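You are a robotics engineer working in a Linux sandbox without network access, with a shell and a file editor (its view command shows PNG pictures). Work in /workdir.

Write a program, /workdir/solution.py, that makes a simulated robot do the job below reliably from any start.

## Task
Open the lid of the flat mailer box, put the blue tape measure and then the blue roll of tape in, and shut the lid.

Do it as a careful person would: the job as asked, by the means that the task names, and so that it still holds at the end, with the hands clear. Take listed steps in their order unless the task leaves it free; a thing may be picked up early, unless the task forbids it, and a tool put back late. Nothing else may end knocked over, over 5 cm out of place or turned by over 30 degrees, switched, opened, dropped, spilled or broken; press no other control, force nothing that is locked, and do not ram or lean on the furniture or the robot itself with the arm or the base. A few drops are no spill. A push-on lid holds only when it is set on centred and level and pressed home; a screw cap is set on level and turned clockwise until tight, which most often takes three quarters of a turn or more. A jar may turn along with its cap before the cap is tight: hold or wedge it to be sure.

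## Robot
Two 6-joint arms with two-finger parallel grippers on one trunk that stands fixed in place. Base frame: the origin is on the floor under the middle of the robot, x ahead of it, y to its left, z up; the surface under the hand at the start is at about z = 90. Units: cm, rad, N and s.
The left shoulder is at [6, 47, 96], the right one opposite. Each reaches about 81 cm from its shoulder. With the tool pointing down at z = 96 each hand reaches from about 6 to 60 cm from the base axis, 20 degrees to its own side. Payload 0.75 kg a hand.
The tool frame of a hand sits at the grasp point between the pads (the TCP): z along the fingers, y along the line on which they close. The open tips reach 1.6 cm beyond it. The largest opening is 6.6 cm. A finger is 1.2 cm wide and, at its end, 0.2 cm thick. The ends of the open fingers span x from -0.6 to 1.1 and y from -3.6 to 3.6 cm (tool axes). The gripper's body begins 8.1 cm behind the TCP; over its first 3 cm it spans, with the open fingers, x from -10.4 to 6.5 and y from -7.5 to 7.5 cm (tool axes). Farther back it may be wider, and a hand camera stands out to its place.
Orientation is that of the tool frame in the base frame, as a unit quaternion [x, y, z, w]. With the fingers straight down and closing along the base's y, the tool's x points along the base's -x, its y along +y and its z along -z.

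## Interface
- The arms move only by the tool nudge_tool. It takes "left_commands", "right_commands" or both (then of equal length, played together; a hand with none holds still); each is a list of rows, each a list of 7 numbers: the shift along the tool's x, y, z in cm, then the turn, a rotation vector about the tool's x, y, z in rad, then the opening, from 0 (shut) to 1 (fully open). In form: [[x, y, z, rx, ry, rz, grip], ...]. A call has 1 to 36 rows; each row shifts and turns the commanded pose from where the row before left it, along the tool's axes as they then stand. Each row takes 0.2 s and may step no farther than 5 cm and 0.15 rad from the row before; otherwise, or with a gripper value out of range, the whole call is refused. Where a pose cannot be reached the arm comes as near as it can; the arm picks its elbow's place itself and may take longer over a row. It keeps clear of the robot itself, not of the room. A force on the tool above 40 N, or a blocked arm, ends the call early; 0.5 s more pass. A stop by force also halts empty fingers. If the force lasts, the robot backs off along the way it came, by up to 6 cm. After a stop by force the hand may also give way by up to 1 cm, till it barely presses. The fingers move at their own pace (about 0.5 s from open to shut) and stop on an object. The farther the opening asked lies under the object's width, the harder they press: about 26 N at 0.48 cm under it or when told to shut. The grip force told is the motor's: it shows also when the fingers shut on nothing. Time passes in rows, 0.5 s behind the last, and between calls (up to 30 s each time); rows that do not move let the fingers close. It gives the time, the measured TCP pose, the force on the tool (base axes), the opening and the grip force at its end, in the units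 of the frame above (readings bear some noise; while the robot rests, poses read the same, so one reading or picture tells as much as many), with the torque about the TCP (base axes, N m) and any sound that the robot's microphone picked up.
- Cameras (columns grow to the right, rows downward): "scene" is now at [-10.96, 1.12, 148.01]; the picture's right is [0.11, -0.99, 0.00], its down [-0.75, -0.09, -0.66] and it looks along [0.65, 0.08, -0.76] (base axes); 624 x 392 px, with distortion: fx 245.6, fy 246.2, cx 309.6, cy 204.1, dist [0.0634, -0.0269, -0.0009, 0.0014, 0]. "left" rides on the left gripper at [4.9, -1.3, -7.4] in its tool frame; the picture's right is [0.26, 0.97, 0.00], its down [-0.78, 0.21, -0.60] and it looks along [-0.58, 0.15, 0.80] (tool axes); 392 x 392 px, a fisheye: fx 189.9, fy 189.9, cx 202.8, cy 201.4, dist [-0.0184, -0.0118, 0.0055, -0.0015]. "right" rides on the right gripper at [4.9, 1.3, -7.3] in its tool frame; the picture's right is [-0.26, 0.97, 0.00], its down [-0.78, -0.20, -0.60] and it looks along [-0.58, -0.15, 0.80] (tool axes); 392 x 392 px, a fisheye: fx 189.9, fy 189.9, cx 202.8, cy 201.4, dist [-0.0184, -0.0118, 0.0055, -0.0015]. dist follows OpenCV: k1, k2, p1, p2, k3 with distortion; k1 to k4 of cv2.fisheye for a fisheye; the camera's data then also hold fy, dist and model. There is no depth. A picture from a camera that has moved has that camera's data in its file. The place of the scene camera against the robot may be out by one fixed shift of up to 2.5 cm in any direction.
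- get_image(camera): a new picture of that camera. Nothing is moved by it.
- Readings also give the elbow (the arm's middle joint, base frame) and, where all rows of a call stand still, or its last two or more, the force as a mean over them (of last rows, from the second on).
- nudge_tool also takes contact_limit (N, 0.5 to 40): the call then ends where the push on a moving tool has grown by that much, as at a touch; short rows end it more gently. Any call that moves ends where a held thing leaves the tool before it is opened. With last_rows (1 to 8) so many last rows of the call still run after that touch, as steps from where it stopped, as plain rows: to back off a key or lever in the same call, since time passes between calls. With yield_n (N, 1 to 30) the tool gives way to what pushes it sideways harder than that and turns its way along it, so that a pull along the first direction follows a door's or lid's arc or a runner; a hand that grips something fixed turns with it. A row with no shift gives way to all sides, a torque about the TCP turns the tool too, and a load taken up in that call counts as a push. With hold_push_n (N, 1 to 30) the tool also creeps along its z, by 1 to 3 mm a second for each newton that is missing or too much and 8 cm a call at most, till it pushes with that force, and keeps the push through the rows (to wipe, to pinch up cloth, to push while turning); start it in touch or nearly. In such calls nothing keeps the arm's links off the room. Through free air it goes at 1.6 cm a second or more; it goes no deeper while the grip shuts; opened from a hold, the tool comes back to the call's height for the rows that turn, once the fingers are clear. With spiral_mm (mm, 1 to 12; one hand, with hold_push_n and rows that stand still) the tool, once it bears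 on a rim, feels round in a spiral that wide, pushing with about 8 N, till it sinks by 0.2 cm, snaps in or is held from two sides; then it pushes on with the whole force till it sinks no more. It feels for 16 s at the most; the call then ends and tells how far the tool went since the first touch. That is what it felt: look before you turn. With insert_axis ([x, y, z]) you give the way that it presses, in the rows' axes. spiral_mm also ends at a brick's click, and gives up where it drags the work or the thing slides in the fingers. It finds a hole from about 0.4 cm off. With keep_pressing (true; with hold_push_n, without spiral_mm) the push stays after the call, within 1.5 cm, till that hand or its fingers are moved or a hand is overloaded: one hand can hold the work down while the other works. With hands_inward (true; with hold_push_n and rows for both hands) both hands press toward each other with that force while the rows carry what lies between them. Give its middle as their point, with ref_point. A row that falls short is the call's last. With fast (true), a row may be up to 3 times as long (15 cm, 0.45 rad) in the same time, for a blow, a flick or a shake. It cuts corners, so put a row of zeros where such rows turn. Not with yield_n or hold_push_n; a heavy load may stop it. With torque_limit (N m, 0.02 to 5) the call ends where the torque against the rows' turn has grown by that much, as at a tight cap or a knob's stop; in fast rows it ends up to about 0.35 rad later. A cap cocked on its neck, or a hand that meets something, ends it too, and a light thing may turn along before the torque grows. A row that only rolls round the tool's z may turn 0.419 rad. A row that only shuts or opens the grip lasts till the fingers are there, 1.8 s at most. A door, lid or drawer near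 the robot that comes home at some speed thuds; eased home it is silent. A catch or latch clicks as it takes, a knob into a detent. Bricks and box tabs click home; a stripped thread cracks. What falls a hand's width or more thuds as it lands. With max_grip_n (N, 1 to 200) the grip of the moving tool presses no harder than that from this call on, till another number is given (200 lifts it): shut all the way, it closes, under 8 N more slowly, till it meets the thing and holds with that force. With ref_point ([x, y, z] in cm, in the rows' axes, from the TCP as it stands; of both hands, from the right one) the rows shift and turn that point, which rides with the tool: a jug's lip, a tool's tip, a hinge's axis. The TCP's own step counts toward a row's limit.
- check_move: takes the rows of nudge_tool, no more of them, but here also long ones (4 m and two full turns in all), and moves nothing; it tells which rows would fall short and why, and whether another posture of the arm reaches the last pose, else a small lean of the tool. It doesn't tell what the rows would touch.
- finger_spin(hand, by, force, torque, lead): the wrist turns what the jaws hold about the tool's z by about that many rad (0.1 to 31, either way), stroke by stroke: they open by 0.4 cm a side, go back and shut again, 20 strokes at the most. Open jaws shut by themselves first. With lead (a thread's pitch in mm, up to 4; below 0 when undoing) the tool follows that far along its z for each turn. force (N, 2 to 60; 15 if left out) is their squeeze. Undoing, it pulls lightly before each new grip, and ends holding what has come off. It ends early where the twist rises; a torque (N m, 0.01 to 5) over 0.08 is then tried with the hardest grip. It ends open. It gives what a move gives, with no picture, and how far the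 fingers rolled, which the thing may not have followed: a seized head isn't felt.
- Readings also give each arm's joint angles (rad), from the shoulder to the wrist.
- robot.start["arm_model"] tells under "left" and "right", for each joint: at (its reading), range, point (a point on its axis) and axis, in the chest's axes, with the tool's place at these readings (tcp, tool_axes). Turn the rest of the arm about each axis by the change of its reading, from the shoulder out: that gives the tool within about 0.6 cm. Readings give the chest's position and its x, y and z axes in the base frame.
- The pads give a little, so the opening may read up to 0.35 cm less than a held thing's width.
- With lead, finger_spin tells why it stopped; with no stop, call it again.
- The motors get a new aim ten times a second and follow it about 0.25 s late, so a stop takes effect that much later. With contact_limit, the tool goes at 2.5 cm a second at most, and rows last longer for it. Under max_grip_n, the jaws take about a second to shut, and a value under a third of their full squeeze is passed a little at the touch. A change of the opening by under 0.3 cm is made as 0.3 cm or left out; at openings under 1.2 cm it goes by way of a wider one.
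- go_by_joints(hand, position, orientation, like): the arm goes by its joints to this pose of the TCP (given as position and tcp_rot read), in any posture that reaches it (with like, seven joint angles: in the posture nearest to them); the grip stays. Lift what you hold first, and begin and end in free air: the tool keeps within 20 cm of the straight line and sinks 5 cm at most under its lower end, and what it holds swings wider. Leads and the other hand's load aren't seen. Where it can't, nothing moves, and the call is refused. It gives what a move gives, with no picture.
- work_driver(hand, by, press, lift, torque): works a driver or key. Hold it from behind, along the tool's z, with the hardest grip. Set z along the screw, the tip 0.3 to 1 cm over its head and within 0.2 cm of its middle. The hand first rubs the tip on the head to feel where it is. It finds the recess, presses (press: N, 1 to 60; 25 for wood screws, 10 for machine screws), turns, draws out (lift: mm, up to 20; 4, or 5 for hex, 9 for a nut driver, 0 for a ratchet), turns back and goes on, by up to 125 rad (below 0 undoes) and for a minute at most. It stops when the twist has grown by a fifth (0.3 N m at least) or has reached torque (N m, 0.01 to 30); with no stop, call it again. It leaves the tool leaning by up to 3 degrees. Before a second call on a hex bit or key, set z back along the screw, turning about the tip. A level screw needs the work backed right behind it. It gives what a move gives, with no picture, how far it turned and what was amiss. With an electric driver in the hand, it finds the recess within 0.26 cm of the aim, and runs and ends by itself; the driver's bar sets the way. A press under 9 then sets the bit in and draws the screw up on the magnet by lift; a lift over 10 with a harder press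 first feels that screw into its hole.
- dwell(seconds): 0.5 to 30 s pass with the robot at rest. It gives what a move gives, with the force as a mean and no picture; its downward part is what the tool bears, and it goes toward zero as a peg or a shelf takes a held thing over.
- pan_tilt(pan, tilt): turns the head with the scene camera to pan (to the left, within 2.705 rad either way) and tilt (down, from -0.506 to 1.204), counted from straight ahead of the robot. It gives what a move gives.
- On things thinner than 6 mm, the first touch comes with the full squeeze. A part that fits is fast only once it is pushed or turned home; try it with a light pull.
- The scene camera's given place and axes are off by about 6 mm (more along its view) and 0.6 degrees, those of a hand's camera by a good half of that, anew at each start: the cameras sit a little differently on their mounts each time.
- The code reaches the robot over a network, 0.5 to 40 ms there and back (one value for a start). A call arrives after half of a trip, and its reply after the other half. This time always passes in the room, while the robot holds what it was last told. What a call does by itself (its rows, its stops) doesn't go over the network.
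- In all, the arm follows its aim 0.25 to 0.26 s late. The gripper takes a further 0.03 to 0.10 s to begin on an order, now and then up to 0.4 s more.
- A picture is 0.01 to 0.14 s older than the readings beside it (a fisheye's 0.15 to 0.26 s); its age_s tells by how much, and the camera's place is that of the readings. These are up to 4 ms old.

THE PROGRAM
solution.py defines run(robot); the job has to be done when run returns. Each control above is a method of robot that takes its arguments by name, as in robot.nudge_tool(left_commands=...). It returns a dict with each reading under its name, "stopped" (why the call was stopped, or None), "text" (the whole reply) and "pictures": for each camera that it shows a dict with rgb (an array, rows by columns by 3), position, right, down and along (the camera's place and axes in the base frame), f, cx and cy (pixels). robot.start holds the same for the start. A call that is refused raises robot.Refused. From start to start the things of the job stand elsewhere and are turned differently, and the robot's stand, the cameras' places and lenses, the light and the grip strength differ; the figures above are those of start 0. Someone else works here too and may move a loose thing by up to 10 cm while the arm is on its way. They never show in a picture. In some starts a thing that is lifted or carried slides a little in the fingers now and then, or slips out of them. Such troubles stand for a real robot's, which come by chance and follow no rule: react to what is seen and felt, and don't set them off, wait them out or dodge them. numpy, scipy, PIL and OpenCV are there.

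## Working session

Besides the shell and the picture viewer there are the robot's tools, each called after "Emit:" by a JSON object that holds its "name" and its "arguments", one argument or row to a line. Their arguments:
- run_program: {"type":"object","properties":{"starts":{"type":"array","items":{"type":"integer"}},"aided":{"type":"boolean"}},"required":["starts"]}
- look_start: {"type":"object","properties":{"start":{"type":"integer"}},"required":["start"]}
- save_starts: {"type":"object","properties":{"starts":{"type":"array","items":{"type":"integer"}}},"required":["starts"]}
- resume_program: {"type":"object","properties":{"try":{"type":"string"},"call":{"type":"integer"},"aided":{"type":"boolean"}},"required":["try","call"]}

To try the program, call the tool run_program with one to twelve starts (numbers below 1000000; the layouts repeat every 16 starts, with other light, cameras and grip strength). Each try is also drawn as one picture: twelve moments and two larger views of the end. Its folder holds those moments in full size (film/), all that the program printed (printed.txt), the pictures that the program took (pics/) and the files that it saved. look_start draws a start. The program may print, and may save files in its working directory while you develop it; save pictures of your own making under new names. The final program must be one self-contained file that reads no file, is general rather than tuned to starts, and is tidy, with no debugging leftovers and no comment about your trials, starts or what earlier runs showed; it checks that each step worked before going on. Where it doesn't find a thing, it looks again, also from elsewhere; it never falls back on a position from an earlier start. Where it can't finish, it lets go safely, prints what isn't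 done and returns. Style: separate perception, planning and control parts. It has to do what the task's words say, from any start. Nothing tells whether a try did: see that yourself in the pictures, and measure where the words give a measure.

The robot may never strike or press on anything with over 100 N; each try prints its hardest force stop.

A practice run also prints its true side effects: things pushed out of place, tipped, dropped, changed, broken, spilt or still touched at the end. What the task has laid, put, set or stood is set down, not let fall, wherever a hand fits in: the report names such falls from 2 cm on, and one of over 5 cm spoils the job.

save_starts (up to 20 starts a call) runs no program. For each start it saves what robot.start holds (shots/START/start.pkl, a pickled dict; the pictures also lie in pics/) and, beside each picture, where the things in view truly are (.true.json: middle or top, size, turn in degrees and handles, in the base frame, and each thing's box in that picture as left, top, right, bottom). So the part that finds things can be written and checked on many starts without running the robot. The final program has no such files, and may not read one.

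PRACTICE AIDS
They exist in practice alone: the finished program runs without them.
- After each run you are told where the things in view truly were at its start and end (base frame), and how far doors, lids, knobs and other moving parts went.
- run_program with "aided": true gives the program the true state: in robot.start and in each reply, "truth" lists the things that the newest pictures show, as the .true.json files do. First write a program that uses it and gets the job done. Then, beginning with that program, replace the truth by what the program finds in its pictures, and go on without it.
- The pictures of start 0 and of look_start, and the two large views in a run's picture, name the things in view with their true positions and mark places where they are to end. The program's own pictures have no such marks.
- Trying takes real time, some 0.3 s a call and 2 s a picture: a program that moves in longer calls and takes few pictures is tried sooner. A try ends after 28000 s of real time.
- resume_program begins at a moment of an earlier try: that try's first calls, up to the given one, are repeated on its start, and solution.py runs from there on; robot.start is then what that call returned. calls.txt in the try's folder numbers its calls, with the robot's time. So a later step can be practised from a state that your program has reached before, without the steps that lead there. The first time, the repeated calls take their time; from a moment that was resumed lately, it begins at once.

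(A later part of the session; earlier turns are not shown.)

```bash
cd /workdir && cat src/c_see.py
```

```text
# ======================================================================================
# Perception
# ======================================================================================

def colour_axes(rgb):
    """Tint (green to purple), coolness and brightness of each pixel, on a log scale."""
    red, green, blue = np.moveaxis(np.log(cv2.GaussianBlur(rgb.astype(np.float32), (0, 0), 0.5) + 4), -1, 0)
    return np.stack([red + 0.5 * blue - 1.5 * green, blue - red, red], -1)


def wood_colour(rgb):
    """The colour of the bench as this camera shows it: of what is warm and light, the part less red than card."""
    colours = colour_axes(cv2.blur(rgb, (3, 3)))
    tint, cool, light = np.moveaxis(colours, -1, 0)
    wood = (cool < -0.45) & (cool > -1.3) & (rgb[..., 0] < 246)
    if wood.sum() < 1500:
        return np.array([0.04, -0.7, np.percentile(light, 85)])
    wood &= light >= np.percentile(light[wood], 65)
    return np.median(colours[wood & (tint < np.percentile(tint[wood], 15) + 0.08)], 0)


def classify(rgb, wood, close):
    """How well each pixel suits each look; below 0 it does not. Colours are judged against that of the wood.

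    From close by, blue stands apart from black; from afar they run together.
    """
    tint, cool, light = np.moveaxis(colour_axes(rgb) - wood, -1, 0)
    light = np.exp(light)
    is_blue = ramp(cool, 0.7, 1.15) * ramp(tint, -0.1, -0.02) * ramp(light, 0.05, 0.09)
    is_dark = np.maximum(np.minimum(ramp(cool, 0.05, 0.4), ramp(light, 0.85, 0.4)), ramp(light, 0.3, 0.2))
    is_white = ramp(cool, 0.25, 0.5) * ramp(light, 0.3, 0.5) * ramp(cool, 1.1, 0.9)
    is_brown = ramp(tint, 0.03, 0.085) * ramp(tint, 0.4, 0.3) * ramp(cool, 0.14, 0.02) * ramp(light, 0.22, 0.37)
    is_wood = ramp(cool, 0.38, 0.28) * ramp(np.abs(tint), 0.3, 0.2) * ramp(light, 0.3, 0.45)
    looks = {BROWN: is_brown, WHITE: is_white, WOOD: is_wood, DARK: is_dark, BLUE: is_blue, HOLE: 1 - is_blue,
             BLACK_PART: is_dark - 1.5 * is_blue if close else is_dark,
             BLUE_PART: 0.5 * is_dark + 2 * is_blue - 0.1 if close else is_dark + is_blue - 0.3}
    return np.array([2 * looks[look] - 1 if look else 0 * light for look in range(len(looks) + 1)], np.float32)


class View:
    """A picture with its camera, and the evidence in it for each look."""

    def __init__(self, picture, wood, offset=(0, 0, 0)):
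        self.lens = picture
        self.eye = np.array(picture["position"]) + offset
        self.axes = np.column_stack([picture["right"], picture["down"], picture["along"]])
        self.on_hand = picture["model"] == "fisheye"
        self.evidence = classify(picture["rgb"], wood, close=self.on_hand)
        self.clear = np.ones(self.evidence.shape[1:], np.uint8)
        if self.on_hand:
            rows, columns = np.indices(self.clear.shape)
            self.clear[np.hypot(columns - picture["cx"], rows - picture["cy"]) > 0.49 * len(rows)] = 0

    def project(self, points):
        local = (points - self.eye) @ self.axes
        k = self.lens["dist"]
        if self.on_hand:
            off_axis = np.maximum(length(local[..., :2]), 1e-9)
            angle = np.arctan2(off_axis, local[..., 2])
            square = np.minimum(angle, 1.4) ** 2
            bent = angle * (1 + square * (k[0] + square * (k[1] + square * (k[2] + square * k[3]))))
            flat = local[..., :2] * (bent / off_axis)[..., None]
        else:
            flat = local[..., :2] / np.maximum(local[..., 2:], 1e-3)
            square = np.minimum(dot(flat, flat), 2.5)[..., None]
            flat = flat * (1 + square * (k[0] + square * k[1]))
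        return flat * (self.lens["f"], self.lens["fy"]) + (self.lens["cx"], self.lens["cy"])

    def scale(self, points):
        """Pixels to a cm at these points."""
        return self.lens["f"] / length(points - self.eye)

    def hide(self, balls):
        """Leaves out the pixels behind balls (x, y, z, radius)."""
        for pixel, radius in zip(self.project(balls[:, :3]), balls[:, 3] * self.scale(balls[:, :3])):
            cv2.circle(self.clear, tuple(np.clip(pixel, -9999, 9999).astype(int).tolist()), int(1.15 * radius) + 2, 0, -1)

    def paint(self, canvas, patches, corner=0, zoom=1.0):
        for points, look in patches:
            pixels = np.clip((self.project(points) - corner) * zoom, -9999, 9999)
            cv2.fillConvexPoly(canvas, cv2.convexHull(np.round(16 * pixels).astype(np.int32)), int(look), shift=4)
        return canvas

    def outline(self, solids, margin):
        """Mask of the pixels within margin (pixels) of these solids."""
        canvas = np.zeros_like(self.clear)
        for solid in solids:
            self.paint(canvas, [(points, 1) for points, _ in solid.patches(self.eye)])
        return ndimage.binary_dilation(canvas, iterations=margin)

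    def cover(self, solids, margin=1):
        """Leaves out the pixels of these solids."""
        self.clear[self.outline(solids, margin)] = 0

    def sample(self, image, points):
        """The image's values where the points show; 0 outside of it."""
        pixels = self.project(points)
        return ndimage.map_coordinates(image.astype(np.float32), [pixels[..., 1], pixels[..., 0]], order=1)


class Window:
    """The part of a view round a point, in which drawn models are compared with the evidence."""

    def __init__(self, view, middle, radius, size, edge_width):
        self.view = view
        scale = 1.2 * view.scale(middle)
        self.corner = view.project(middle) - radius * scale
        self.zoom = size / (2 * radius * scale)
        warp = np.column_stack([np.eye(2), -self.corner]) * self.zoom
        self.clear = cv2.warpAffine(view.clear.astype(np.float32), warp, (size, size))
        self.evidence = np.array([cv2.warpAffine(layer, warp, (size, size)) for layer in view.evidence]) * self.clear

        def blurred(image):
            return cv2.GaussianBlur(image, (0, 0), edge_width * scale * self.zoom)

        surround = np.array([blurred(layer) for layer in self.evidence]) / (blurred(self.clear) + 0.02)
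        self.contrast = self.evidence - 0.8 * surround * self.clear
        self.index = np.arange(size * size)
        self.pixel_area = (1.2 / (scale * self.zoom)) ** 2

    def draw(self, solid):
        canvas = np.zeros(self.clear.shape, np.uint8)
        return self.view.paint(canvas, solid.patches(self.view.eye), self.corner, self.zoom).ravel()

    def score(self, solid):
        """How well the solid's patches stand out from what is round them, in square cm."""
        return self.pixel_area * self.contrast.reshape(-1, len(self.index))[self.draw(solid), self.index].sum()

    def agreement(self, solid):
        """The mean evidence on the solid's patches, and the part of them that is in sight."""
        looks = self.draw(solid)
        in_sight = self.clear.ravel()[looks > 0].sum()
        total = self.evidence.reshape(-1, len(self.index))[looks, self.index].sum()
        return total / (in_sight + 1), in_sight / (np.count_nonzero(looks) + 1)


def climb(score, steps, evaluations=200):
    """The change, made of up to five times each row of steps, that gives the highest score."""
    def loss(counts):
        return -score(counts @ steps) if np.abs(counts).max() <= 5 else 1e9

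    steps, best = np.asarray(steps, float), np.zeros(len(steps))
    for size in (1.0, -0.4):
        simplex = np.vstack([best, best + size * np.eye(len(steps))])
        best = optimize.minimize(loss, best, method="Nelder-Mead", options=dict(
            initial_simplex=simplex, xatol=0.02, fatol=np.inf, maxfev=evaluations // 2)).x
    return best @ steps


def peaks(values, spacing, least, count):
    """Flat indices of the highest local maxima."""
    found = np.flatnonzero((values == ndimage.maximum_filter(values, spacing)) & (values > least))
    return found[np.argsort(-values.ravel()[found])][:count]


def bench_cells(height):
    """Points at this height over the work area, one to a cm, as rows of equal x."""
    return np.stack(np.meshgrid(np.arange(10.0, 81), np.arange(-75.0, 76), BENCH_Z + height, indexing="ij"), -1)


# ---- the box ----

def box_window(view, box, size=300):
    return Window(view, origin(box.pose()) + 10 * Z, 46, size, 2.5)


def refine_box(window, box, free_height=False):
    """Fits the box's place, and its height or else the lid's angle."""
    steps = [(1, 0, 0, 0, 0), (0, 1, 0, 0, 0), (0, 0, 0, 2 * DEG, 0)]
    steps.append((*1.5 * unit(origin(box.pose()) - window.view.eye), 0, 0) if free_height else (0, 0, 0, 0, 3 * DEG))

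    def changed(change):
        x, y, z, heading, lid = change + (box.x, box.y, box.z, box.heading, box.lid)
        return Box(x, y, heading, np.clip(lid, 0, LID_STOP), z, box.flap)

    return changed(climb(lambda change: window.score(changed(change)), steps))


def best_box_nearby(window, box, offsets, headings):
    return max((replace(box, x=box.x + dx, y=box.y + dy, heading=box.heading + change)
                for dx, dy, change in zip(*grid(offsets, offsets, headings))), key=window.score)


def find_shut_box(view):
    """The shut box, or None. Its height is fitted too, as that tells how far off the camera's place is."""
    cells = bench_cells(WALL_HEIGHT / 2)[:, :, 0]
    brown = ndimage.uniform_filter(view.sample(view.evidence[BROWN] * view.clear, cells), (35, 45))
    found = []
    for x, y, _ in cells.reshape(-1, 3)[peaks(brown, 15, 0.1, 2)]:
        guess = Box(x - 3, y, 0)
        guess = best_box_nearby(box_window(view, guess, 110), guess, np.arange(-9, 10, 3), np.arange(-30, 31, 7.5) * DEG)
        window = box_window(view, guess)
        guess = refine_box(window, guess, free_height=True)
        box = max((refine_box(window, replace(guess, heading=guess.heading + half_turn), free_height=True)
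                   for half_turn in (0, np.pi)), key=window.score)
        if window.agreement(box)[0] > 0.5 and abs(box.z - BENCH_Z) < 5:
            found.append((window.score(box), box))
    return max(found, key=lambda entry: entry[0])[1] if found else None


def track_box(view, box):
    """The box and its lid as they are now, or None. It may have been pushed or moved."""
    coarse, fine = box_window(view, box, 110), box_window(view, box)

    def with_best_lid(guess):
        return max((replace(guess, lid=angle) for angle in np.linspace(0, LID_STOP, 38)), key=coarse.score)

    moved = best_box_nearby(coarse, box, np.arange(-10, 11, 2.5), np.array([-15, 0, 15]) * DEG)
    box = max((refine_box(fine, with_best_lid(guess)) for guess in (box, moved)), key=fine.score)
    return box if fine.agreement(box)[0] > 0.25 else None


def fit_flap(view, box):
    """The end flap's angle, and how many square cm of it show."""
    window = Window(view, origin(box.flap_pose(0)) + WALL_HEIGHT / 2 * Z, 12, 200, 1.0)
    box = max((replace(box, flap=angle) for angle in np.arange(0, 121, 4) * DEG), key=window.score)

    def changed(change):
        return replace(box, x=box.x + change[0], y=box.y + change[1], flap=box.flap + change[2])

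    box = changed(climb(lambda change: window.score(changed(change)), np.diag([0.15, 0.15, 2 * DEG]), 120))
    return box.flap, window.score(box) - window.score(replace(box, flap=FLAP_ANGLE))


def camera_error(view, tool, opening):
    """How far, in the level, the fingertips seem to lie from where they are; None if they do not show."""
    window = Window(view, origin(tool), 11, 180, 0.7)

    def tips(offset):
        return Fingertips(shift(*offset) @ tool, opening)

    offsets = np.column_stack(grid(np.arange(-5, 5, 0.4), np.arange(-5, 5, 0.4)))
    guess = max(offsets, key=lambda offset: window.agreement(tips(offset))[0])
    error = guess + climb(lambda change: window.score(tips(guess + change)), 0.2 * np.eye(2), 80)
    return np.append(error, 0) if window.agreement(tips(error))[0] > 0.35 else None


# ---- the things ----

@dataclass
class Sighting:
    thing: Thing
    score: float
    agreement: float
    in_sight: float
    blue_area: float
    dark_around: float

    def signs(self):
        """How many of two signs there are that the thing is there: its outline stands out, and its blue shows."""
        if self.agreement < 0.3 or self.in_sight < 0.4 or self.dark_around > 0.5:
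            return 0
        return int(self.score > 9.5) + int(self.blue_area > self.thing.shape.least_blue * self.in_sight ** 2)

    def likely(self):
        return self.signs() > 0

    def sure(self):
        return self.signs() > 1


def thing_window(view, thing, size=150, edge_width=0.8):
    """Its scale is taken at one height for all things, so that their scores can be compared."""
    sight = thing.middle() - view.eye
    return Window(view, view.eye + sight * (BENCH_Z + 2.5 - view.eye[2]) / sight[2], 9, size, edge_width)


def fit_thing(view, guess):
    """Fits a thing near the guess. From close by, its size tells its distance, too."""
    coarse, fine = thing_window(view, guess, 72, 1.2), thing_window(view, guess)
    steps = [(0.5, 0, 0, 0), (0, 0.5, 0, 0)]
    if len(guess.shape.yaws) > 1:
        steps.append((0, 0, 0, 10 * DEG))
    if view.on_hand:
        steps.append((*0.6 * unit(guess.middle() - view.eye), 0))

    def changed(thing, change):
        x, y, z, yaw = change + (thing.x, thing.y, thing.z, thing.yaw)
        return Thing(thing.shape, x, y, yaw, z)

    def score(thing):
        return fine.score(thing) - 3 * (thing.z - BENCH_Z) ** 2

    def refined(thing):
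        return changed(thing, climb(lambda change: score(changed(thing, change)), steps, 50 * len(steps)))

    guesses = [max((replace(guess, x=guess.x + dx, y=guess.y + dy, yaw=yaw) for dx, dy in zip(*grid(range(-3, 4), range(-3, 4)))),
                   key=coarse.score) for yaw in guess.yaw + guess.shape.yaws]
    return sighting_of(view, max(map(refined, sorted(guesses, key=score)[-3:]), key=score))


def sighting_of(view, thing):
    window = thing_window(view, thing)
    inside = ndimage.binary_fill_holes(window.draw(thing).reshape(window.clear.shape))
    around = ndimage.binary_dilation(inside, iterations=14) & ~ndimage.binary_dilation(inside, iterations=5)
    blue, dark = (window.evidence[[BLUE, DARK]] + window.clear) / 2
    return Sighting(thing, window.score(thing), *window.agreement(thing), window.pixel_area * blue[inside].sum(),
                    0 if view.on_hand else dark[around].sum() / (window.clear[around].sum() + 1))


def guesses_for(view, shape):
    """The thing at those places on the bench where a dark spot with some blue shows."""
    cells = bench_cells(0.7 * shape.height)[:, :, 0]
    seen = view.sample(view.clear, cells)
    blue, dark = (view.sample((view.evidence[look] + 1) / 2 * view.clear, cells) for look in (BLUE, DARK))
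    core, surround = (ndimage.gaussian_filter(dark, width) / (ndimage.gaussian_filter(seen, width) + 0.01) for width in (2, 5))
    interest = ((core - 0.7 * surround) * np.sqrt(ndimage.gaussian_filter(blue, 2))
                * (surround < 0.7) * (cells[..., 0] > BENCH_FRONT) * (cells[..., 1] > LEFT_HANDS_LIMIT))
    return [Thing(shape, x, y) for x, y, _ in cells.reshape(-1, 3)[peaks(interest, 5, 0.005, 3)]]


def find_things(view, names):
    """Sightings of the named things, by name, as far as they show. What is found is hidden in the view."""
    found = {}
    while len(found) < len(names):
        best = best_sure([fit_thing(view, guess) for shape in SHAPES if shape.name in names and shape.name not in found
                          for guess in guesses_for(view, shape)])
        if best is None:
            break
        best = best_sure([best, fit_thing(view, best.thing)])
        found[best.thing.shape.name] = best
        view.cover([best.thing])
    return found


def best_sure(sightings):
    return max(filter(Sighting.sure, sightings), key=lambda sighting: sighting.score, default=None)


# ---- everything else on the bench ----

CLUTTER_LEVELS = np.arange(0.0, 22)


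def clutter_heights(view, box, things):
    """How high, over each bench cell, something may stand: as far up as no bare wood shows behind it."""
    cells = bench_cells(CLUTTER_LEVELS)
    known = view.outline([box, *things], 4) | (view.clear == 0)
    covered = ndimage.binary_opening((view.evidence[WOOD] < 0) & ~known, np.ones((2, 2)))
    on_other, on_known = view.sample(covered, cells) > 0.3, view.sample(known, cells) > 0.3
    behind_thing = view.sample(view.outline(things, 4), cells[:, :, 0]) > 0.3
    feet = ndimage.binary_dilation(on_other[:, :, 0], np.ones((1, 3)), iterations=6, mask=behind_thing)
    feet &= cells[:, :, 0, 0] > box.x - HALF_DEPTH / 2
    open_run = ndimage.minimum_filter1d(~(on_other | on_known), 6, axis=2, origin=-3, mode="nearest")
    solid = on_other & (np.cumsum(open_run, axis=2) == 0)
    return feet * np.max(solid * (CLUTTER_LEVELS + 1), axis=2)


class Clutter:
    """Distances from columns that stand on the bench cells."""

    def __init__(self, heights):
        self.corner = bench_cells(0.0)[0, 0, 0]
        free = np.arange(45) >= heights[..., None]
        free[-1, :, 0] = False
        self.field = ndimage.distance_transform_edt(free) - 0.5

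    def distance(self, points):
        return ndimage.map_coordinates(self.field, np.moveaxis(points - self.corner, -1, 0), order=1, mode="nearest")
```

```bash
cd /workdir && cat src/d_plan.py
```

```text
# ======================================================================================
# Planning
# ======================================================================================

ARM_RADIUS = 4.0
NO_WAY = 1000.0


def shortfall(value, wanted):
    """Cost of having less of a margin than wanted: 0 when there is enough, 1 when there is none."""
    return np.maximum(1 - value / wanted, 0) ** 2


class Arm:
    """Elbow-up inverse kinematics of one arm, to judge poses by."""

    def __init__(self, side, start):
        model = start["arm_model"][side]
        points = np.array(model["point"]) + start["chest position"]
        self.shoulder = points[1]
        upper, fore = points[3] - points[1], points[5] - points[3]
        self.upper, self.fore = length(upper), length(fore)
        self.hand = length(np.array(model["tcp"]) - model["point"][5])
        self.limits = np.array(model["range"])[[1, 3, 4, 5, 6]]
        self.shoulder_zero = model["at"][1] + np.arctan2(upper[2], upper[0])
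        self.elbow_zero = model["at"][3] - np.arccos(dot(unit(upper), unit(fore)))

    def posture(self, poses):
        """Elbow, wrist, and the angles of the five joints after the first."""
        pointing = poses[..., :3, 2]
        wrist = origin(poses) - self.hand * pointing
        span = wrist - self.shoulder
        outward = unit(span * (1, 1, 0))
        reach = length(span)
        cosine = (self.upper ** 2 + reach ** 2 - self.fore ** 2) / (2 * self.upper * reach)
        rise = np.arcsin(span[..., 2] / reach) + np.arccos(np.clip(cosine, -1, 1))
        upper = outward * np.cos(rise)[..., None] + Z * np.sin(rise)[..., None]
        elbow = self.shoulder + self.upper * upper
        fore = unit(wrist - elbow)
        elbow_axis, wrist_axis = np.cross(Z, outward), unit(np.cross(fore, pointing))

        def angle_about(axis, a, b):
            return np.arctan2(dot(np.cross(a, b), axis), dot(a, b))

        joints = np.stack([self.shoulder_zero - rise, self.elbow_zero + angle_about(elbow_axis, upper, fore),
                           angle_about(fore, elbow_axis, wrist_axis), angle_about(wrist_axis, fore, pointing),
                           angle_about(pointing, wrist_axis, poses[..., :3, 1])], -1)
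        return elbow, wrist, joints

    def strain(self, poses):
        """Cost of poses near the end of the reach, a joint's limit or a singular posture."""
        _, wrist, joints = self.posture(poses)
        span = wrist - self.shoulder
        to_limit = np.minimum(joints - self.limits[:, 0], self.limits[:, 1] - joints)
        margins = np.stack([(self.upper + self.fore - 0.6 - length(span)) / 3.0,
                            (length(span[..., :2]) - 9) / 10.0,
                            (span[..., 0] + 3) / 8.0,
                            (joints[..., 3] - 0.25) / 0.35,
                            (to_limit[..., [0, 1, 3]].min(-1) - 0.04) / 0.2,
                            (to_limit[..., [2, 4]].min(-1) - 0.2) / 0.6], -1)
        return 3 * shortfall(margins, 1).sum(-1) + NO_WAY * (margins.min(-1) < 0)

    def link_points(self, poses):
        """Points along the forearm and the upper arm."""
        elbow, wrist, _ = self.posture(poses)
        steps = np.linspace(0, 1, 6)[:, None]
        return np.concatenate([wrist[..., None, :] + steps * (elbow - wrist)[..., None, :],
                               elbow[..., None, :] + steps[1:4] * (self.shoulder - elbow)[..., None, :]], -2)


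@dataclass
class Room:
    """What a hand has to keep clear of: known blocks, and other clutter (anything with a distance)."""
    blocks: list
    clutter: object

    def distance(self, points):
        return np.min([solid.distance(points) for solid in self.blocks + [self.clutter]], 0)

    def clearance(self, poses, balls):
        return (self.distance(transform(poses, balls[:, :3])) - balls[:, 3]).min(-1)

    def rate(self, arm, poses, balls):
        """The arm's strain at each pose, and the clearance of the arm and of these balls round the tool."""
        strain, clearance = arm.strain(poses), np.full(len(poses), 4.0)
        fit = strain < NO_WAY
        if fit.any():
            links = arm.link_points(poses[fit])
            link_room = np.minimum(self.distance(links), links[..., 2] - BENCH_Z).min(-1) - ARM_RADIUS
            clearance[fit] = np.min([self.clearance(poses[fit], balls), link_room, over_bench(poses[fit], BODY_BALLS)], 0)
        return strain, clearance

    def cost(self, arm, poses, balls):
        strain, clearance = self.rate(arm, poses, balls)
        return strain + crowding(clearance)


def over_bench(poses, balls):
    return (transform(poses, balls[:, :3])[..., 2] - balls[:, 3]).min(-1) - BENCH_Z


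def crowding(clearance):
    return 2 * shortfall(clearance, 4.0) + 20 * shortfall(clearance, 1.8)


def between(start, end, long_way=False):
    """Poses on a straight line; the lean from straight down and the yaw change evenly along it."""
    def lean_and_yaw(pose):
        pointing = pose[:3, 2]
        lean = unit(np.cross(-Z, pointing)) * np.arccos(np.clip(-pointing[2], -1, 1))
        level = twist(-lean) @ pose @ DOWN
        return lean, np.arctan2(level[1, 0], level[0, 0])

    (lean0, yaw0), (lean1, yaw1) = lean_and_yaw(start), lean_and_yaw(end)
    swing = wrap(yaw1 - yaw0)
    if long_way:
        swing -= np.sign(swing) * 2 * np.pi
    way = origin(end) - origin(start)
    count = int(max(length(way) / 1.5, (abs(swing) + length(lean1 - lean0)) / 0.1)) + 1
    part = np.arange(1, count + 1) / count
    return (shift(*(origin(start) + part[:, None] * way).T) @ twist(lean0 + part[:, None] * (lean1 - lean0))
            @ turn(Z, yaw0 + part * swing) @ DOWN)


def bowed(route, by):
    """The route, bent sideways by that much in its middle."""
    sideways = unit(np.cross(Z, origin(route[-1]) - origin(route[0])))
    return shift(*np.outer(sideways, by * np.sin(np.linspace(0, np.pi, len(route))))) @ route


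def best_heights(arm, room, route, balls, keep_low=False):
    """The cheapest way to follow a route while going up and down as needed, and its cost.

    The arm sags on its way, so every cm of clearance counts, up to five or so.
    """
    ends = route[[0, -1], 2, 3]
    levels = np.unique(np.append(np.arange(ends.min(), BENCH_Z + 35), ends))
    first, last = np.searchsorted(levels, ends)
    poses = shift(z=levels - route[:, 2, 3:]) @ route[:, None]
    strain, clearance = room.rate(arm, poses.reshape(-1, 4, 4), balls)
    margin, height_cost = (0.7, 0.04) if keep_low else (0, 0)
    clearance = np.minimum(clearance - margin, over_bench(poses, balls).ravel() + margin)
    costs = (0.03 + 0.15 * strain + 0.1 * np.exp(np.minimum((4 - clearance) / 0.8, 7))).reshape(len(route), -1)
    costs += height_cost * (levels - levels[0])
    total, trail = np.where(np.arange(len(levels)) == first, 0, np.inf), []
    for cost in costs:
        summed = np.cumsum(cost) - cost / 2
        ways = total + np.abs(summed[:, None] - summed) + (cost[:, None] + cost) / 2
        trail.append(ways.argmin(1))
        total = ways.min(1)
    path, level = [], last
    for column, entries in zip(poses[::-1], trail[::-1]):
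        path += [column[k] for k in dict.fromkeys((level, entries[level]))]
        level = entries[level]
    return total[last], np.array(path[::-1])


def fall_risk(room, route, load):
    """Cost of carrying a load far, above other things, or near the bench's edge."""
    below = transform(route, load[:, :3]) * (1, 1, 0) + (BENCH_Z + 2) * Z
    to_things, to_edge = room.distance(below).min(-1), below[..., 0].min(-1) - BENCH_FRONT
    return np.sum(shortfall(to_things, 7.0) + 8 * shortfall(to_edge, 12.0)) + 0.1 * length(np.diff(origin(route), axis=0)).sum()


def plan_travel(arm, room, start, goal, balls, load=None):
    """A free path from start to goal: straight, with the wrist going either way round, or by a point aside.

    A load (balls in the tool frame) is carried low, and round other things rather than over them.
    """
    routes = [np.array([start, *between(start, goal, long_way)]) for long_way in (False, True)]
    for x, y in itertools.product((27, 36), (14, 28, 42)):
        aside = shift(x, np.sign(arm.shoulder[1]) * y, BENCH_Z + 20) @ DOWN
        routes.append(np.array([start, *between(start, aside), *between(aside, goal)]))
    if load is not None:
        routes += [bowed(route, by) for route in routes[:2] for by in (-12, -8, -4, 4, 8, 12)]

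    def rated(route):
        if load is None:
            return best_heights(arm, room, route, balls)
        cost, path = best_heights(arm, room, route, np.vstack([balls, load]), keep_low=True)
        return cost + fall_risk(room, route, load), path

    cost, path = min(map(rated, routes), key=lambda way: way[0])
    if cost > NO_WAY:
        raise Trouble("there is no free way for the arm")
    return path[1:]


# ---- the lid ----

FORK_DEPTH, FORK_STANDOFF = 3.2, 7.5


def fork_pose(box, lid_angle, radius, flip, pitch, slant):
    """Tool pose with the lid's edge midway between the open fingers.

    pitch tips the fingers out of the lid's plane, slant turns them within it.
    """
    tip = TIP_REACH * np.cos(slant)
    inward = FORK_DEPTH - tip * np.cos(pitch) + FULL_OPENING / 2 * np.abs(np.sin(pitch))
    above = tip * np.sin(pitch) - FORK_DEPTH * np.tan(pitch) / 2
    return (box.lid_pose(lid_angle) @ shift(radius, HALF_LENGTH - inward, above)
            @ turn(X, pitch) @ turn(Z, slant) @ turn(X, np.pi / 2) @ turn(Z, flip))


def backed_off(pose):
    return pose @ shift(z=-FORK_STANDOFF)


@dataclass
class Swing:
    """How the fork stands on the lid at each angle of a swing."""
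    angles: np.ndarray
    radius: float
    flip: float
    pitches: np.ndarray
    slants: np.ndarray

    def poses(self, box, angles):
        order = np.argsort(self.angles)
        pitch, slant = (np.interp(angles, self.angles[order], values[order]) for values in (self.pitches, self.slants))
        return fork_pose(box, angles, self.radius, self.flip, pitch, slant)


def plan_swing(arm, room, box, end_angle, leave_at_end):
    """The cheapest way to fork the lid where it is and to swing it to end_angle."""
    angles = np.linspace(box.lid, end_angle, int(abs(end_angle - box.lid) / (13 * DEG)) + 2)
    pitch, slant = grid(np.arange(-30, 36, 7.2) * DEG, np.arange(-40, 51, 10) * DEG)
    change = np.hypot(pitch[:, None] - pitch, slant[:, None] - slant)
    change = np.where(change < 13 * DEG, 10 * change ** 2, NO_WAY)
    balls = hand_balls(FULL_OPENING)
    best_cost, best = NO_WAY, None
    for radius, flip in itertools.product((18, 20.5, 23), (0, np.pi)):
        total, trail = None, []
        for angle in angles:
            poses = fork_pose(box, angle, radius, flip, pitch, slant)
            lid = replace(box, lid=angle).lid_block(half_thickness=2.0)
            body_room = (lid.distance(transform(poses, BODY_BALLS[:, :3])) - BODY_BALLS[:, 3]).min(-1)
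            cost = room.cost(arm, poses, balls) + crowding(body_room + 1) + 2 * pitch ** 2 + 0.5 * slant ** 2
            if angle == angles[0] or (angle == angles[-1] and leave_at_end):
                cost = 2 * cost + room.cost(arm, backed_off(poses), balls)
            if total is None:
                total = cost
            else:
                trail.append(np.argmin(total + change, 1))
                total = cost + np.min(total + change, 1)
        cost = total.min() + 0.05 * (23 - radius) ** 2
        if cost < best_cost:
            picks = [total.argmin()]
            for back in reversed(trail):
                picks.insert(0, back[picks[0]])
            best_cost, best = cost, Swing(angles, radius, flip, pitch[picks], slant[picks])
    if best is None:
        raise Trouble("the lid is out of reach")
    return best


# ---- places to show the hand and to look from ----

def leaning(points, heading, lean):
    """Tool poses that point down and forward along the heading, with the hand's camera at the back."""
    return shift(*np.moveaxis(points, -1, 0)) @ turn(Z, heading) @ turn(Y, -lean) @ DOWN


def heading_from(arm, points):
    outward = points - arm.shoulder
    return np.arctan2(outward[..., 1], outward[..., 0])


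def plan_show(arm, room, box, eye):
    """Poses over the shut lid in which the eye sees both fingertips against it; one for each of some places."""
    x, y, skew, lean = grid(np.arange(-10, 11, 4.0), np.arange(-16, 17, 4.0), np.arange(-30, 61, 15) * DEG, LEANS)
    on_lid = transform(box.pose(), np.column_stack([x, y, np.full(len(x), WALL_HEIGHT)]))
    sight = unit(eye - on_lid)
    points = on_lid + sight * 7.5 / sight[:, 2:]
    poses = leaning(points, heading_from(arm, points) + skew, lean)
    body = transform(poses, BODY_BALLS[:, :3]) - points[:, None]
    in_line = length(np.cross(body, sight[:, None])) - BODY_BALLS[:, 3]
    cost = (room.cost(arm, poses, hand_balls(FULL_OPENING)) + 10 * shortfall(in_line.min(1), 3.0)
            + 3 * dot(poses[:, :3, 1], sight) ** 2 + 3 * dot(poses[:, :3, 2], sight) ** 2
            + 4 * shortfall(box.depth_inside(on_lid), 9.0))
    best = [np.argmin(cost + NO_WAY * (y != row)) for row in np.unique(y)]
    return [poses[index] for index in sorted(best, key=cost.item)[:3] if cost[index] < NO_WAY]


def plan_look(arm, room, point):
    """A pose from which the hand's camera looks down at a point on the bench, or None."""
    back, height, skew, lean = grid((0, 4, 8), (16, 20, 24), np.arange(-60, 61, 20) * DEG, LEANS[:4])
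    heading = heading_from(arm, point) + skew
    ahead = np.column_stack([np.cos(heading), np.sin(heading), 0 * heading])
    poses = leaning(point * (1, 1, 0) - (back + 18 * np.tan(lean))[:, None] * ahead + (BENCH_Z + height)[:, None] * Z, heading, lean)
    cost = room.cost(arm, poses, hand_balls(FULL_OPENING)) + lean_cost(lean) + 0.1 * np.abs(back - 4) + 0.05 * height + 0.3 * skew ** 2
    return poses[cost.argmin()] if cost.min() < 20 else None


def search_points(box):
    """Places to look at for a thing that is missing: in the box, and round about beside it."""
    return [np.array([box.x + ahead, box.y + aside, BENCH_Z]) for aside in (32, 10, -10, 48) for ahead in (-6, 8)]


# ---- the things ----

LEANS = np.array([0, 10, 20, 28, 36, 44]) * DEG
HOVER, OVER, BESIDE, AROUND, GRIPPING = range(5)


def grip_pose(shape, yaw, along, lean):
    """Tool pose in a thing's frame; the hand leans back about the line on which the fingers close."""
    height = shape.tip_height + 0.6 * np.cos(lean) + TIP_HALF_WIDTH * np.abs(np.sin(lean))
    return (shift(y=shape.grip_middle) @ turn(Z, yaw) @ shift(along, 0, height) @ turn(Y, -lean) @ DOWN
            @ shift(-PAD_MIDDLE, 0, 0.6 - TIP_REACH))


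def grip_stations(shape, yaw, along, lean):
    """The tool's poses on its way to a grip: HOVER, just OVER the thing, down BESIDE it, AROUND it, GRIPPING."""
    gripping, short = (grip_pose(shape, yaw, along - back, lean) for back in (0, shape.run_in))
    over = shift(z=shape.height - shape.tip_height + 1.3) @ short
    return np.array([shift(z=1.5) @ over @ shift(z=-3.5), over, shift(z=0.6) @ short, shift(z=0.6) @ gripping, gripping])


def lean_cost(lean):
    return 4 * lean ** 2


def release_opening(shape):
    return min(shape.width + 2.0, FULL_OPENING)


def load_balls(shape, in_thing):
    """Balls in the tool frame that cover a held thing."""
    points = shape.hull[::2] - unit(shape.hull[::2] - shape.hull.mean(0)) * 0.8
    return np.column_stack([to_local(in_thing, points), np.ones(len(points))])


def worst_cost(arm, room, pose_sets, balls):
    """For alternatives that each pass through one pose of each set, the cost of their worst pose."""
    cost = room.cost(arm, pose_sets[0], balls)
    for poses in pose_sets[1:]:
        fit = cost < NO_WAY
        cost[fit] = np.maximum(cost[fit], room.cost(arm, poses[fit], balls))
    return cost


@dataclass
class Grip:
    stations: np.ndarray
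    opening: float
    cost: float

    @property
    def in_thing(self):
        return self.stations[GRIPPING]


def plan_grip(arm, room, thing, lean):
    shape = thing.shape
    yaw, along = grid(shape.grip_yaws, shape.grip_shifts)
    stations = grip_stations(shape, yaw, along, lean)
    poses = thing.pose() @ stations
    wrist_roll = arm.posture(poses[GRIPPING])[2][:, 4]
    grips = []
    for opening in shape.openings:
        cost = (worst_cost(arm, room, [*poses, shift(z=5) @ poses[GRIPPING]], hand_balls(opening))
                + np.abs(along - shape.grip_shifts[0]) + (FULL_OPENING - opening) + 0.2 * wrist_roll ** 2 + lean_cost(lean))
        grips.append(Grip(stations[:, cost.argmin()], opening, cost.min()))
    return min(grips, key=lambda grip: grip.cost)


def drop_options(arm, room, box, shape, in_thing, count):
    """Good poses in the box for a thing that is held so, and their costs."""
    balls = hand_balls(release_opening(shape))
    held_heading = np.arctan2(-in_thing[0, 1], in_thing[1, 1])

    def rate(options, rises):
        across, along, skew = options.T
        spots = transform(box.pose(), np.column_stack([across, along, np.full(len(along), CARD)]))
        places = shift(*spots.T) @ turn(Z, heading_from(arm, spots) + skew - held_heading)
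        cost = worst_cost(arm, room, [shift(z=rise) @ places @ in_thing for rise in rises], balls)
        gap = room.distance(transform(places, shape.hull[::2])).min(-1)
        return places, cost + crowding(1.3 * gap) + 0.3 * skew ** 2 + 6 * shortfall(HALF_LENGTH - along, 12.0)

    options = np.column_stack(grid(np.arange(-10, 10.1, 2.0), np.arange(-16, 14.1, 2.0), np.arange(-45, 46, 15) * DEG))
    options = options[np.argsort(rate(options, [0])[1])[:count]]
    steps = np.column_stack(grid((-0.7, 0, 0.7), (-0.7, 0, 0.7), np.array([-5, 0, 5]) * DEG))
    places, cost = rate((options[:, None] + steps).reshape(-1, 3), [0, 5, 10])
    best = cost.reshape(count, -1).argmin(1) + len(steps) * np.arange(count)
    return places[best], cost[best]


def hindrance(arm, room, box, later_shape):
    """A function that tells how much harder a thing's place in the box makes it to put in a later one."""
    balls = np.vstack([hand_balls(FULL_OPENING), (0, 0, 0, later_shape.width / 2 - 0.5)])
    tools, costs = [], []
    for lean in LEANS:
        in_thing = grip_pose(later_shape, 0, 0, lean)
        places, cost = drop_options(arm, room, box, later_shape, in_thing, 40)
        tools.append(places @ in_thing)
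        costs.append(cost + lean_cost(lean))
    costs = np.concatenate(costs)
    best = np.argsort(costs)[:150]
    centres = transform(np.concatenate(tools)[best], balls[:, :3])

    def extra_cost(block):
        return np.min(costs[best] + crowding((block.distance(centres) - balls[:, 3]).min(-1))) - costs.min()

    return extra_cost


def plan_drop(arm, room, box, shape, in_thing, extra_cost=None):
    """The best pose in the box for a thing that is held so, and its cost."""
    places, cost = drop_options(arm, room, box, shape, in_thing, 90 if extra_cost else 20)
    if extra_cost:
        cost += [extra_cost(Block(place, shape.hull.min(0), shape.hull.max(0))) for place in places]
    return places[cost.argmin()], cost.min()


def plan_transfer(arm, room, box, thing, extra_cost):
    """A grip that suits both the place where the thing is and a place in the box."""
    grips = [plan_grip(arm, room, thing, lean) for lean in LEANS]
    costs = [grip.cost + plan_drop(arm, room, box, thing.shape, grip.in_thing, extra_cost)[1] for grip in grips]
    if min(costs) >= NO_WAY:
        raise Trouble(f"the {thing.shape.name} cannot be reached and brought into the box")
    return grips[int(np.argmin(costs))]
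```

```bash
cd /workdir && cat src/e_control.py src/f_job.py | head -c 29000
```

```text
# ======================================================================================
# Control
# ======================================================================================

MAX_ROWS = 36
GRIP_FORCE = 22.0


class Link:
    """The robot together with its latest readings."""

    def __init__(self, robot):
        self.robot = robot
        self.start = robot.start
        self.readings = dict(robot.start)

    def call(self, control, **arguments):
        try:
            reply = getattr(self.robot, control)(**arguments)
        except self.robot.Refused as refusal:
            raise Trouble(f"{control} was refused: {refusal}") from refusal
        self.readings.update(reply)
        return reply

    def picture(self, camera):
        return self.call("get_image", camera=camera)["pictures"][camera]


class Hand:
    """Moves one hand along poses given in the base frame."""

    def __init__(self, link, side):
        self.link, self.side = link, side
        self.arm = Arm(side, link.start)
        self.home = self.aim = self.pose()
        self.trim = np.zeros(3)
        self.opening = FULL_OPENING

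    def reading(self, name):
        return np.array(self.link.readings[f"{self.side}_{name}"])

    def pose(self):
        pose = shift(*self.reading("position"))
        pose[:3, :3] = Rotation.from_quat(self.reading("tcp_rot")).as_matrix()
        return pose

    def width(self):
        return float(self.reading("width"))

    def balls(self):
        """Balls that cover the hand and the arm where they are now."""
        pose = self.pose()
        joints = [origin(pose @ shift(z=-self.arm.hand)), self.reading("elbow"), self.arm.shoulder]
        links = np.vstack([np.linspace(a, b, 10) for a, b in zip(joints, joints[1:])])
        return np.vstack([placed_balls(pose, hand_balls(self.width())), np.column_stack([links, np.full(len(links), ARM_RADIUS)])])

    def play(self, rows, **options):
        commands = [[*map(float, row), self.opening / FULL_OPENING] for row in rows]
        return self.link.call("nudge_tool", **{f"{self.side}_commands": commands}, **options)

    def follow(self, path, step=2.5, **options):
        """Goes through the poses at up to step cm a row. Returns why it was stopped, or None."""
        rows, aims = [], []
        aim = self.aim
        for pose in shift(*self.trim) @ np.reshape(path, (-1, 4, 4)):
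            change = np.linalg.inv(aim) @ pose
            spin = rotation_vector(change)
            count = int(max(length(origin(change)) / step, length(spin) / 0.13)) + 1
            for k in range(count):
                move = twist(-spin * k / count)[:3, :3] @ origin(change) / count
                rows.append([*move, *spin / count])
                aim = aim @ shift(*move) @ twist(spin / count)
                aims.append(aim)
        for first in range(0, len(rows), MAX_ROWS):
            batch = rows[first:first + MAX_ROWS]
            reply = self.play(batch, **options)
            self.aim = aims[first + len(batch) - 1]
            why = reply["stopped"] or ("out of reach" if "out of reach" in reply["text"] else None)
            if why:
                self.aim, self.trim = self.pose(), np.zeros(3)
                return why
        return None

    def move(self, path, **options):
        why = self.follow(path, **options)
        if why:
            raise Trouble(f"the {self.side} hand was stopped: {why}")

    def goal(self):
        """Where the hand was last told to be."""
        return shift(*-self.trim) @ self.aim

    def rise(self, by):
        self.move(shift(z=by) @ self.goal(), step=1.2)

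    def travel(self, room, goal, load=None):
        """Goes to the goal by a free way; load are the balls round a thing in the hand."""
        if np.allclose(goal, self.goal(), atol=0.01):
            return
        path = plan_travel(self.arm, room, self.goal(), goal, hand_balls(max(self.width(), self.opening)), load)
        self.trim = np.zeros(3)
        self.move(path)

    def settle(self, goal, tolerance=0.3, weights=(1, 1, 1)):
        """Goes to a goal nearby and takes out what the soft joints leave of the way."""
        self.move(goal, step=1.5)
        for _ in range(3):
            error = (origin(goal) - origin(self.pose())) * weights
            if length(error) < tolerance:
                break
            self.trim = np.clip(self.trim + 0.8 * error, -2, 2)
            self.move(goal, step=1.5)

    def lower(self, goal):
        """Goes down till it meets something, and returns whether it got to the goal. A first stop may be mere friction."""
        return any(self.follow(goal, step=0.4, contact_limit=limit) is None for limit in (15, 22))

    def touch_down(self, goal):
        """Lowers a held thing till the hand no longer follows; in the force reading, friction hides so light a touch."""
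        self.follow(shift(z=0.9) @ goal, step=0.4)
        for rise in (0.2, -0.5, -1.2, -1.9):
            height = self.pose()[2, 3]
            if self.follow(shift(z=rise) @ goal, step=0.4) or height - self.pose()[2, 3] < 0.25:
                return

    def set_fingers(self, opening, **options):
        self.opening = opening
        self.play([np.zeros(6)], **options)

    def holds(self, shape):
        return self.opening == 0 and abs(self.width() - shape.width) < 0.9


# ======================================================================================
# The job
# ======================================================================================

ORDER = (MEASURE.name, ROLL.name)
HEAD_POSES = ((0.0, 0.8), (0.4, 0.8), (-0.4, 0.8), (0.0, 1.05))
LID_HELD, LID_OPEN, LID_SHUT = 107 * DEG, 85 * DEG, 4 * DEG
OUT_OF_THE_WAY = shift(20, -88, 113) @ turn(Z, -70 * DEG) @ DOWN


class Watch:
    """Takes the pictures, and keeps up to date what is known of the bench."""

    def __init__(self, link, hands):
        self.link, self.hands = link, hands
        self.offset, self.wood = np.zeros(3), {}
        self.box = self.overview = self.clutter = None
        self.things, self.in_overview, self.packed = {}, [], set()

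    def wanted(self):
        return [name for name in ORDER if name not in self.packed]

    def view(self, camera):
        picture = self.link.picture(camera)
        if camera not in self.wood:
            self.wood[camera] = wood_colour(picture["rgb"])
        return View(picture, self.wood[camera], self.offset if camera == "scene" else 0)

    def scene_view(self):
        view = self.view("scene")
        for hand in self.hands:
            view.hide(hand.balls())
        return view

    def hand_view(self, hand):
        self.link.call("dwell", seconds=0.5)
        view = self.view(hand.side)
        view.hide(placed_balls(hand.pose(), finger_balls(hand.width())))
        view.cover([self.things[name] for name in self.packed])
        return view

    def turn_head(self, pan, tilt):
        self.link.call("pan_tilt", pan=pan, tilt=tilt)

    def find_box(self):
        for head_pose in HEAD_POSES:
            self.turn_head(*head_pose)
            box = find_shut_box(self.scene_view())
            if box:
                self.offset[2] += BENCH_Z - box.z
                self.box = replace(box, z=BENCH_Z)
                return
        raise Trouble("the box is not to be seen")

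    def calibrate(self, hand):
        """Corrects the scene camera's place by the fingertips that are shown to it. Returns whether it saw them."""
        error = camera_error(self.view("scene"), hand.pose(), hand.width())
        if error is not None:
            self.offset -= error
            self.box = replace(self.box, x=self.box.x - error[0], y=self.box.y - error[1])
        return error is not None

    def follow_box(self):
        for _ in range(2):
            box = track_box(self.scene_view(), self.box)
            if box:
                self.box = box
                return box
        raise Trouble("lost sight of the box")

    def survey(self):
        """Looks over the bench for the things that are still to pack, and for what else stands there."""
        view = self.overview = self.scene_view()
        self.things = {name: self.things[name] for name in self.packed}
        view.cover(self.things.values(), margin=5)
        self.in_overview = [sighting.thing for sighting in find_things(view, self.wanted()).values()]
        self.note(self.in_overview)

    def note(self, things):
        self.things.update({thing.shape.name: thing for thing in things})
        self.clutter = Clutter(clutter_heights(self.overview, self.box, [*self.in_overview, *self.things.values()]))

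    def look_round(self, hand):
        """Notes the wanted things that the hand's camera shows."""
        self.note([sighting.thing for sighting in find_things(self.hand_view(hand), self.wanted()).values()])

    def look_closely(self, hand, expected):
        """The thing as the hand's camera shows it, where it is expected or elsewhere."""
        name = expected.shape.name
        view = self.hand_view(hand)
        sightings = [fit_thing(view, expected), find_things(view, self.wanted()).get(name)]
        likely = [sighting for sighting in sightings if sighting and sighting.likely()]
        if not likely:
            raise Trouble(f"the {name} is not where it was")
        thing = max(likely, key=lambda sighting: sighting.score * (1.3 if sighting.thing.is_near(expected) else 1)).thing
        self.note([thing])
        return thing

    def room(self, without=None, lid=True):
        """What is in a hand's way. Card behind the box looks like the bench, so that place is kept clear of anyway."""
        box = self.box
        blocks = box.wall_blocks() + [box.flap_block()] + ([box.lid_block()] if lid else [])
        blocks.append(Block(shift(box.x, box.y, BENCH_Z), (20, -30, 0), (100, 25, 20)))
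        return Room(blocks + [thing.block() for name, thing in self.things.items() if name != without], self.clutter)


class LidWork:
    """Opens and shuts the lid with the hand that is next to the box's open end."""

    def __init__(self, watch, hand, keeps_hold):
        self.watch, self.hand, self.keeps_hold = watch, hand, keeps_hold
        self.swing = None
        self.angle = 0.0

    def fork(self, end_angle, leave_at_end):
        """Slides the open fingers round the lid's edge."""
        watch, hand = self.watch, self.hand
        watch.follow_box()
        for _ in range(3):
            box = watch.box
            swing = plan_swing(hand.arm, watch.room(lid=False), box, end_angle, leave_at_end)
            hand.travel(watch.room(), backed_off(swing.poses(box, box.lid)))
            if watch.follow_box().is_near(box):
                self.swing, self.angle = swing, watch.box.lid
                hand.settle(backed_off(self.fork_pose()), 0.5)
                hand.settle(self.fork_pose(), 0.5)
                return
        raise Trouble("the box does not stay where it is")

    def fork_pose(self):
        return self.swing.poses(self.watch.box, self.angle)

    def swing_to(self, end_angle):
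        """Takes the lid along in stages, and follows the box if it slides."""
        angles = np.linspace(self.angle, end_angle, int(abs(end_angle - self.angle) / (3.5 * DEG)) + 2)[1:]
        for stage in np.array_split(angles, len(angles) // 9 + 1):
            self.hand.move(self.swing.poses(self.watch.box, stage))
            self.angle = stage[-1]
            if abs(self.watch.follow_box().lid - self.angle) > 25 * DEG:
                raise Trouble("the lid did not come along")

    def leave(self):
        if self.swing:
            self.swing = None
            self.hand.move(backed_off(self.hand.goal()), step=1.5)

    def bring_to(self, end_angle, leave_at_end, is_there):
        for _ in range(3):
            try:
                if not self.swing:
                    self.fork(end_angle, leave_at_end)
                self.swing_to(end_angle)
                if leave_at_end:
                    self.leave()
                if is_there(self.watch.follow_box().lid):
                    return
            except Trouble as trouble:
                print(f"Trying the lid again: {trouble}.")
            self.leave()
        raise Trouble("the lid does not stay where it is put")

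    def open(self):
        self.bring_to(LID_HELD if self.keeps_hold else LID_STOP, not self.keeps_hold, lambda angle: angle > LID_OPEN)

    def shut(self):
        self.bring_to(0.0, True, lambda angle: angle < LID_SHUT)


class Packing:
    """Takes things from the bench and sets them down in the open box."""

    def __init__(self, watch, hand):
        self.watch, self.hand = watch, hand
        self.has_slipped = False

    def pack(self, name):
        """A thing that slips out is taken up again and set down, even if it has landed in the box."""
        for _ in range(8):
            try:
                thing = self.locate(name)
                if self.has_slipped or not self.watch.box.holds(thing):
                    self.has_slipped = False
                    thing = self.transfer(name)
                if self.watch.box.holds(thing):
                    self.watch.packed.add(name)
                    return
            except Trouble as trouble:
                print(f"Trying the {name} again: {trouble}.")
                self.withdraw()
        raise Trouble(f"the {name} could not be put in")

    def locate(self, name):
        """Looks for a thing with the scene camera, then from above with the hand's."""
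        watch, hand = self.watch, self.hand
        last_places = [watch.things[name].middle()] if name in watch.things else []
        last_places.append(origin(hand.pose()))
        hand.travel(watch.room(), hand.home)
        watch.follow_box()
        watch.survey()
        for point in last_places + search_points(watch.box):
            if name in watch.things:
                break
            pose = plan_look(hand.arm, watch.room(), point)
            if pose is not None:
                hand.travel(watch.room(), pose)
                watch.look_round(hand)
        if name not in watch.things:
            raise Trouble(f"the {name} is not to be seen")
        return watch.things[name]

    def transfer(self, name):
        """Brings a thing into the box, and returns it as it is seen afterwards."""
        watch, hand = self.watch, self.hand
        room = watch.room(without=name)
        extra_cost = hindrance(hand.arm, room, watch.box, ROLL) if name != ROLL.name else None
        grip = self.reach_for(name, extra_cost)
        thing = watch.things[name]
        self.grasp(thing, grip)
        try:
            place = self.set_down_in_box(thing.shape, grip, extra_cost)
        except Trouble:
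            self.has_slipped = not hand.holds(thing.shape)
            if not self.has_slipped:
                self.set_down(thing.shape, grip, thing.pose())
            raise
        hand.set_fingers(release_opening(thing.shape))
        hand.rise(10)
        return watch.look_closely(hand, Thing.at(thing.shape, place))

    def reach_for(self, name, extra_cost):
        """Brings the open fingers down beside a thing, with two looks at it on the way. Returns the grip."""
        watch, hand = self.watch, self.hand
        for _ in range(4):
            planned = watch.things[name]
            grip = plan_transfer(hand.arm, watch.room(without=name), watch.box, planned, extra_cost)
            hand.opening = grip.opening
            hand.travel(watch.room(), planned.pose() @ grip.stations[HOVER])
            thing = watch.look_closely(hand, planned)
            if thing.is_near(planned):
                hand.settle(thing.pose() @ grip.stations[OVER], 0.4)
                thing = watch.look_closely(hand, thing)
            if thing.is_near(planned):
                hand.settle(thing.pose() @ grip.stations[OVER], 0.25)
                if not hand.lower(thing.pose() @ grip.stations[BESIDE]):
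                    raise Trouble("the fingers met something on their way down")
                return grip
        raise Trouble(f"the {name} does not stay where it is")

    def grasp(self, thing, grip):
        hand, stations = self.hand, thing.pose() @ grip.stations
        if thing.shape.run_in:
            hand.settle(stations[BESIDE], 0.4)
            hand.move(stations[AROUND], step=0.75)
        hand.settle(stations[GRIPPING], 0.25)
        hand.set_fingers(0, max_grip_n=GRIP_FORCE)
        if not hand.holds(thing.shape):
            raise Trouble(f"the fingers closed to {hand.width():.1f} cm")

    def set_down_in_box(self, shape, grip, extra_cost):
        """Returns the place. If the hand comes to rest too high, it looks at the box again and tries once more."""
        watch, hand = self.watch, self.hand
        for _ in range(2):
            watch.follow_box()
            place, _ = plan_drop(hand.arm, watch.room(without=shape.name), watch.box, shape, grip.in_thing, extra_cost)
            if self.set_down(shape, grip, place) < 1.6:
                break
        return place

    def set_down(self, shape, grip, place):
        """Carries the held thing to a place and lowers it. Returns how far above it the hand came to rest."""
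        hand, goal = self.hand, place @ grip.in_thing
        hand.rise(2.5)
        hand.travel(self.watch.room(without=shape.name), shift(z=3) @ goal, load_balls(shape, grip.in_thing))
        hand.settle(shift(z=3) @ goal, 0.4, weights=(1, 1, 0))
        hand.touch_down(goal)
        if not hand.holds(shape):
            raise Trouble(f"the {shape.name} is no longer in the fingers")
        return hand.pose()[2, 3] - goal[2, 3]

    def withdraw(self):
        """Opens the fingers and takes the hand straight up, clear of the things."""
        self.hand.set_fingers(FULL_OPENING)
        self.hand.follow(shift(z=max(BENCH_Z + 13 - self.hand.pose()[2, 3], 0)) @ self.hand.goal(), step=1.2)


class Job:
    def __init__(self, robot):
        link = Link(robot)
        self.left, self.right = Hand(link, "left"), Hand(link, "right")
        self.watch = Watch(link, (self.left, self.right))
        self.packing = Packing(self.watch, self.left)
        self.lid = None

    def steps(self):
        return [("find the box", self.prepare), ("open the lid", lambda: self.lid.open()),
                *[(f"put the {name} in", lambda name=name: self.packing.pack(name)) for name in ORDER],
                ("shut the lid", self.shut)]

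    def prepare(self):
        """Finds the box, squares the scene camera with the hands and shares out the work."""
        watch, left = self.watch, self.left
        watch.find_box()
        watch.survey()
        for pose in plan_show(left.arm, watch.room(), watch.box, watch.overview.eye):
            left.travel(watch.room(), pose)
            if watch.calibrate(left):
                break
        else:
            raise Trouble("the scene camera does not show the fingertips")
        left.travel(watch.room(), left.home)
        watch.follow_box()
        watch.survey()
        if np.cos(watch.box.heading) > 0:
            self.right.move(between(self.right.goal(), OUT_OF_THE_WAY))
            self.lid = LidWork(watch, left, keeps_hold=False)
        else:
            self.lid = LidWork(watch, self.right, keeps_hold=True)

    def shut(self):
        self.left.set_fingers(FULL_OPENING)
        self.left.travel(self.watch.room(), self.left.home)
        self.lid.shut()

    def stand_clear(self):
        """Lowers the lid if a hand still keeps it up, and takes the hands away."""
        if self.lid and self.lid.swing:
            self.shut()
        if self.lid:
            for hand in (self.left, self.lid.hand):
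                hand.travel(self.watch.room(), hand.home)


def run(robot):
    job = Job(robot)
    steps = job.steps()
    try:
        while steps:
            steps[0][1]()
            steps.pop(0)
        print("Done: both things are in the box, and its lid is shut.")
    except Trouble as trouble:
        print(f"Stopped, as {trouble}. Not done: {', '.join(name for name, _ in steps)}.")
    try:
        job.stand_clear()
    except Trouble as trouble:
        print(f"The hands stay where they are, as {trouble}.")
```

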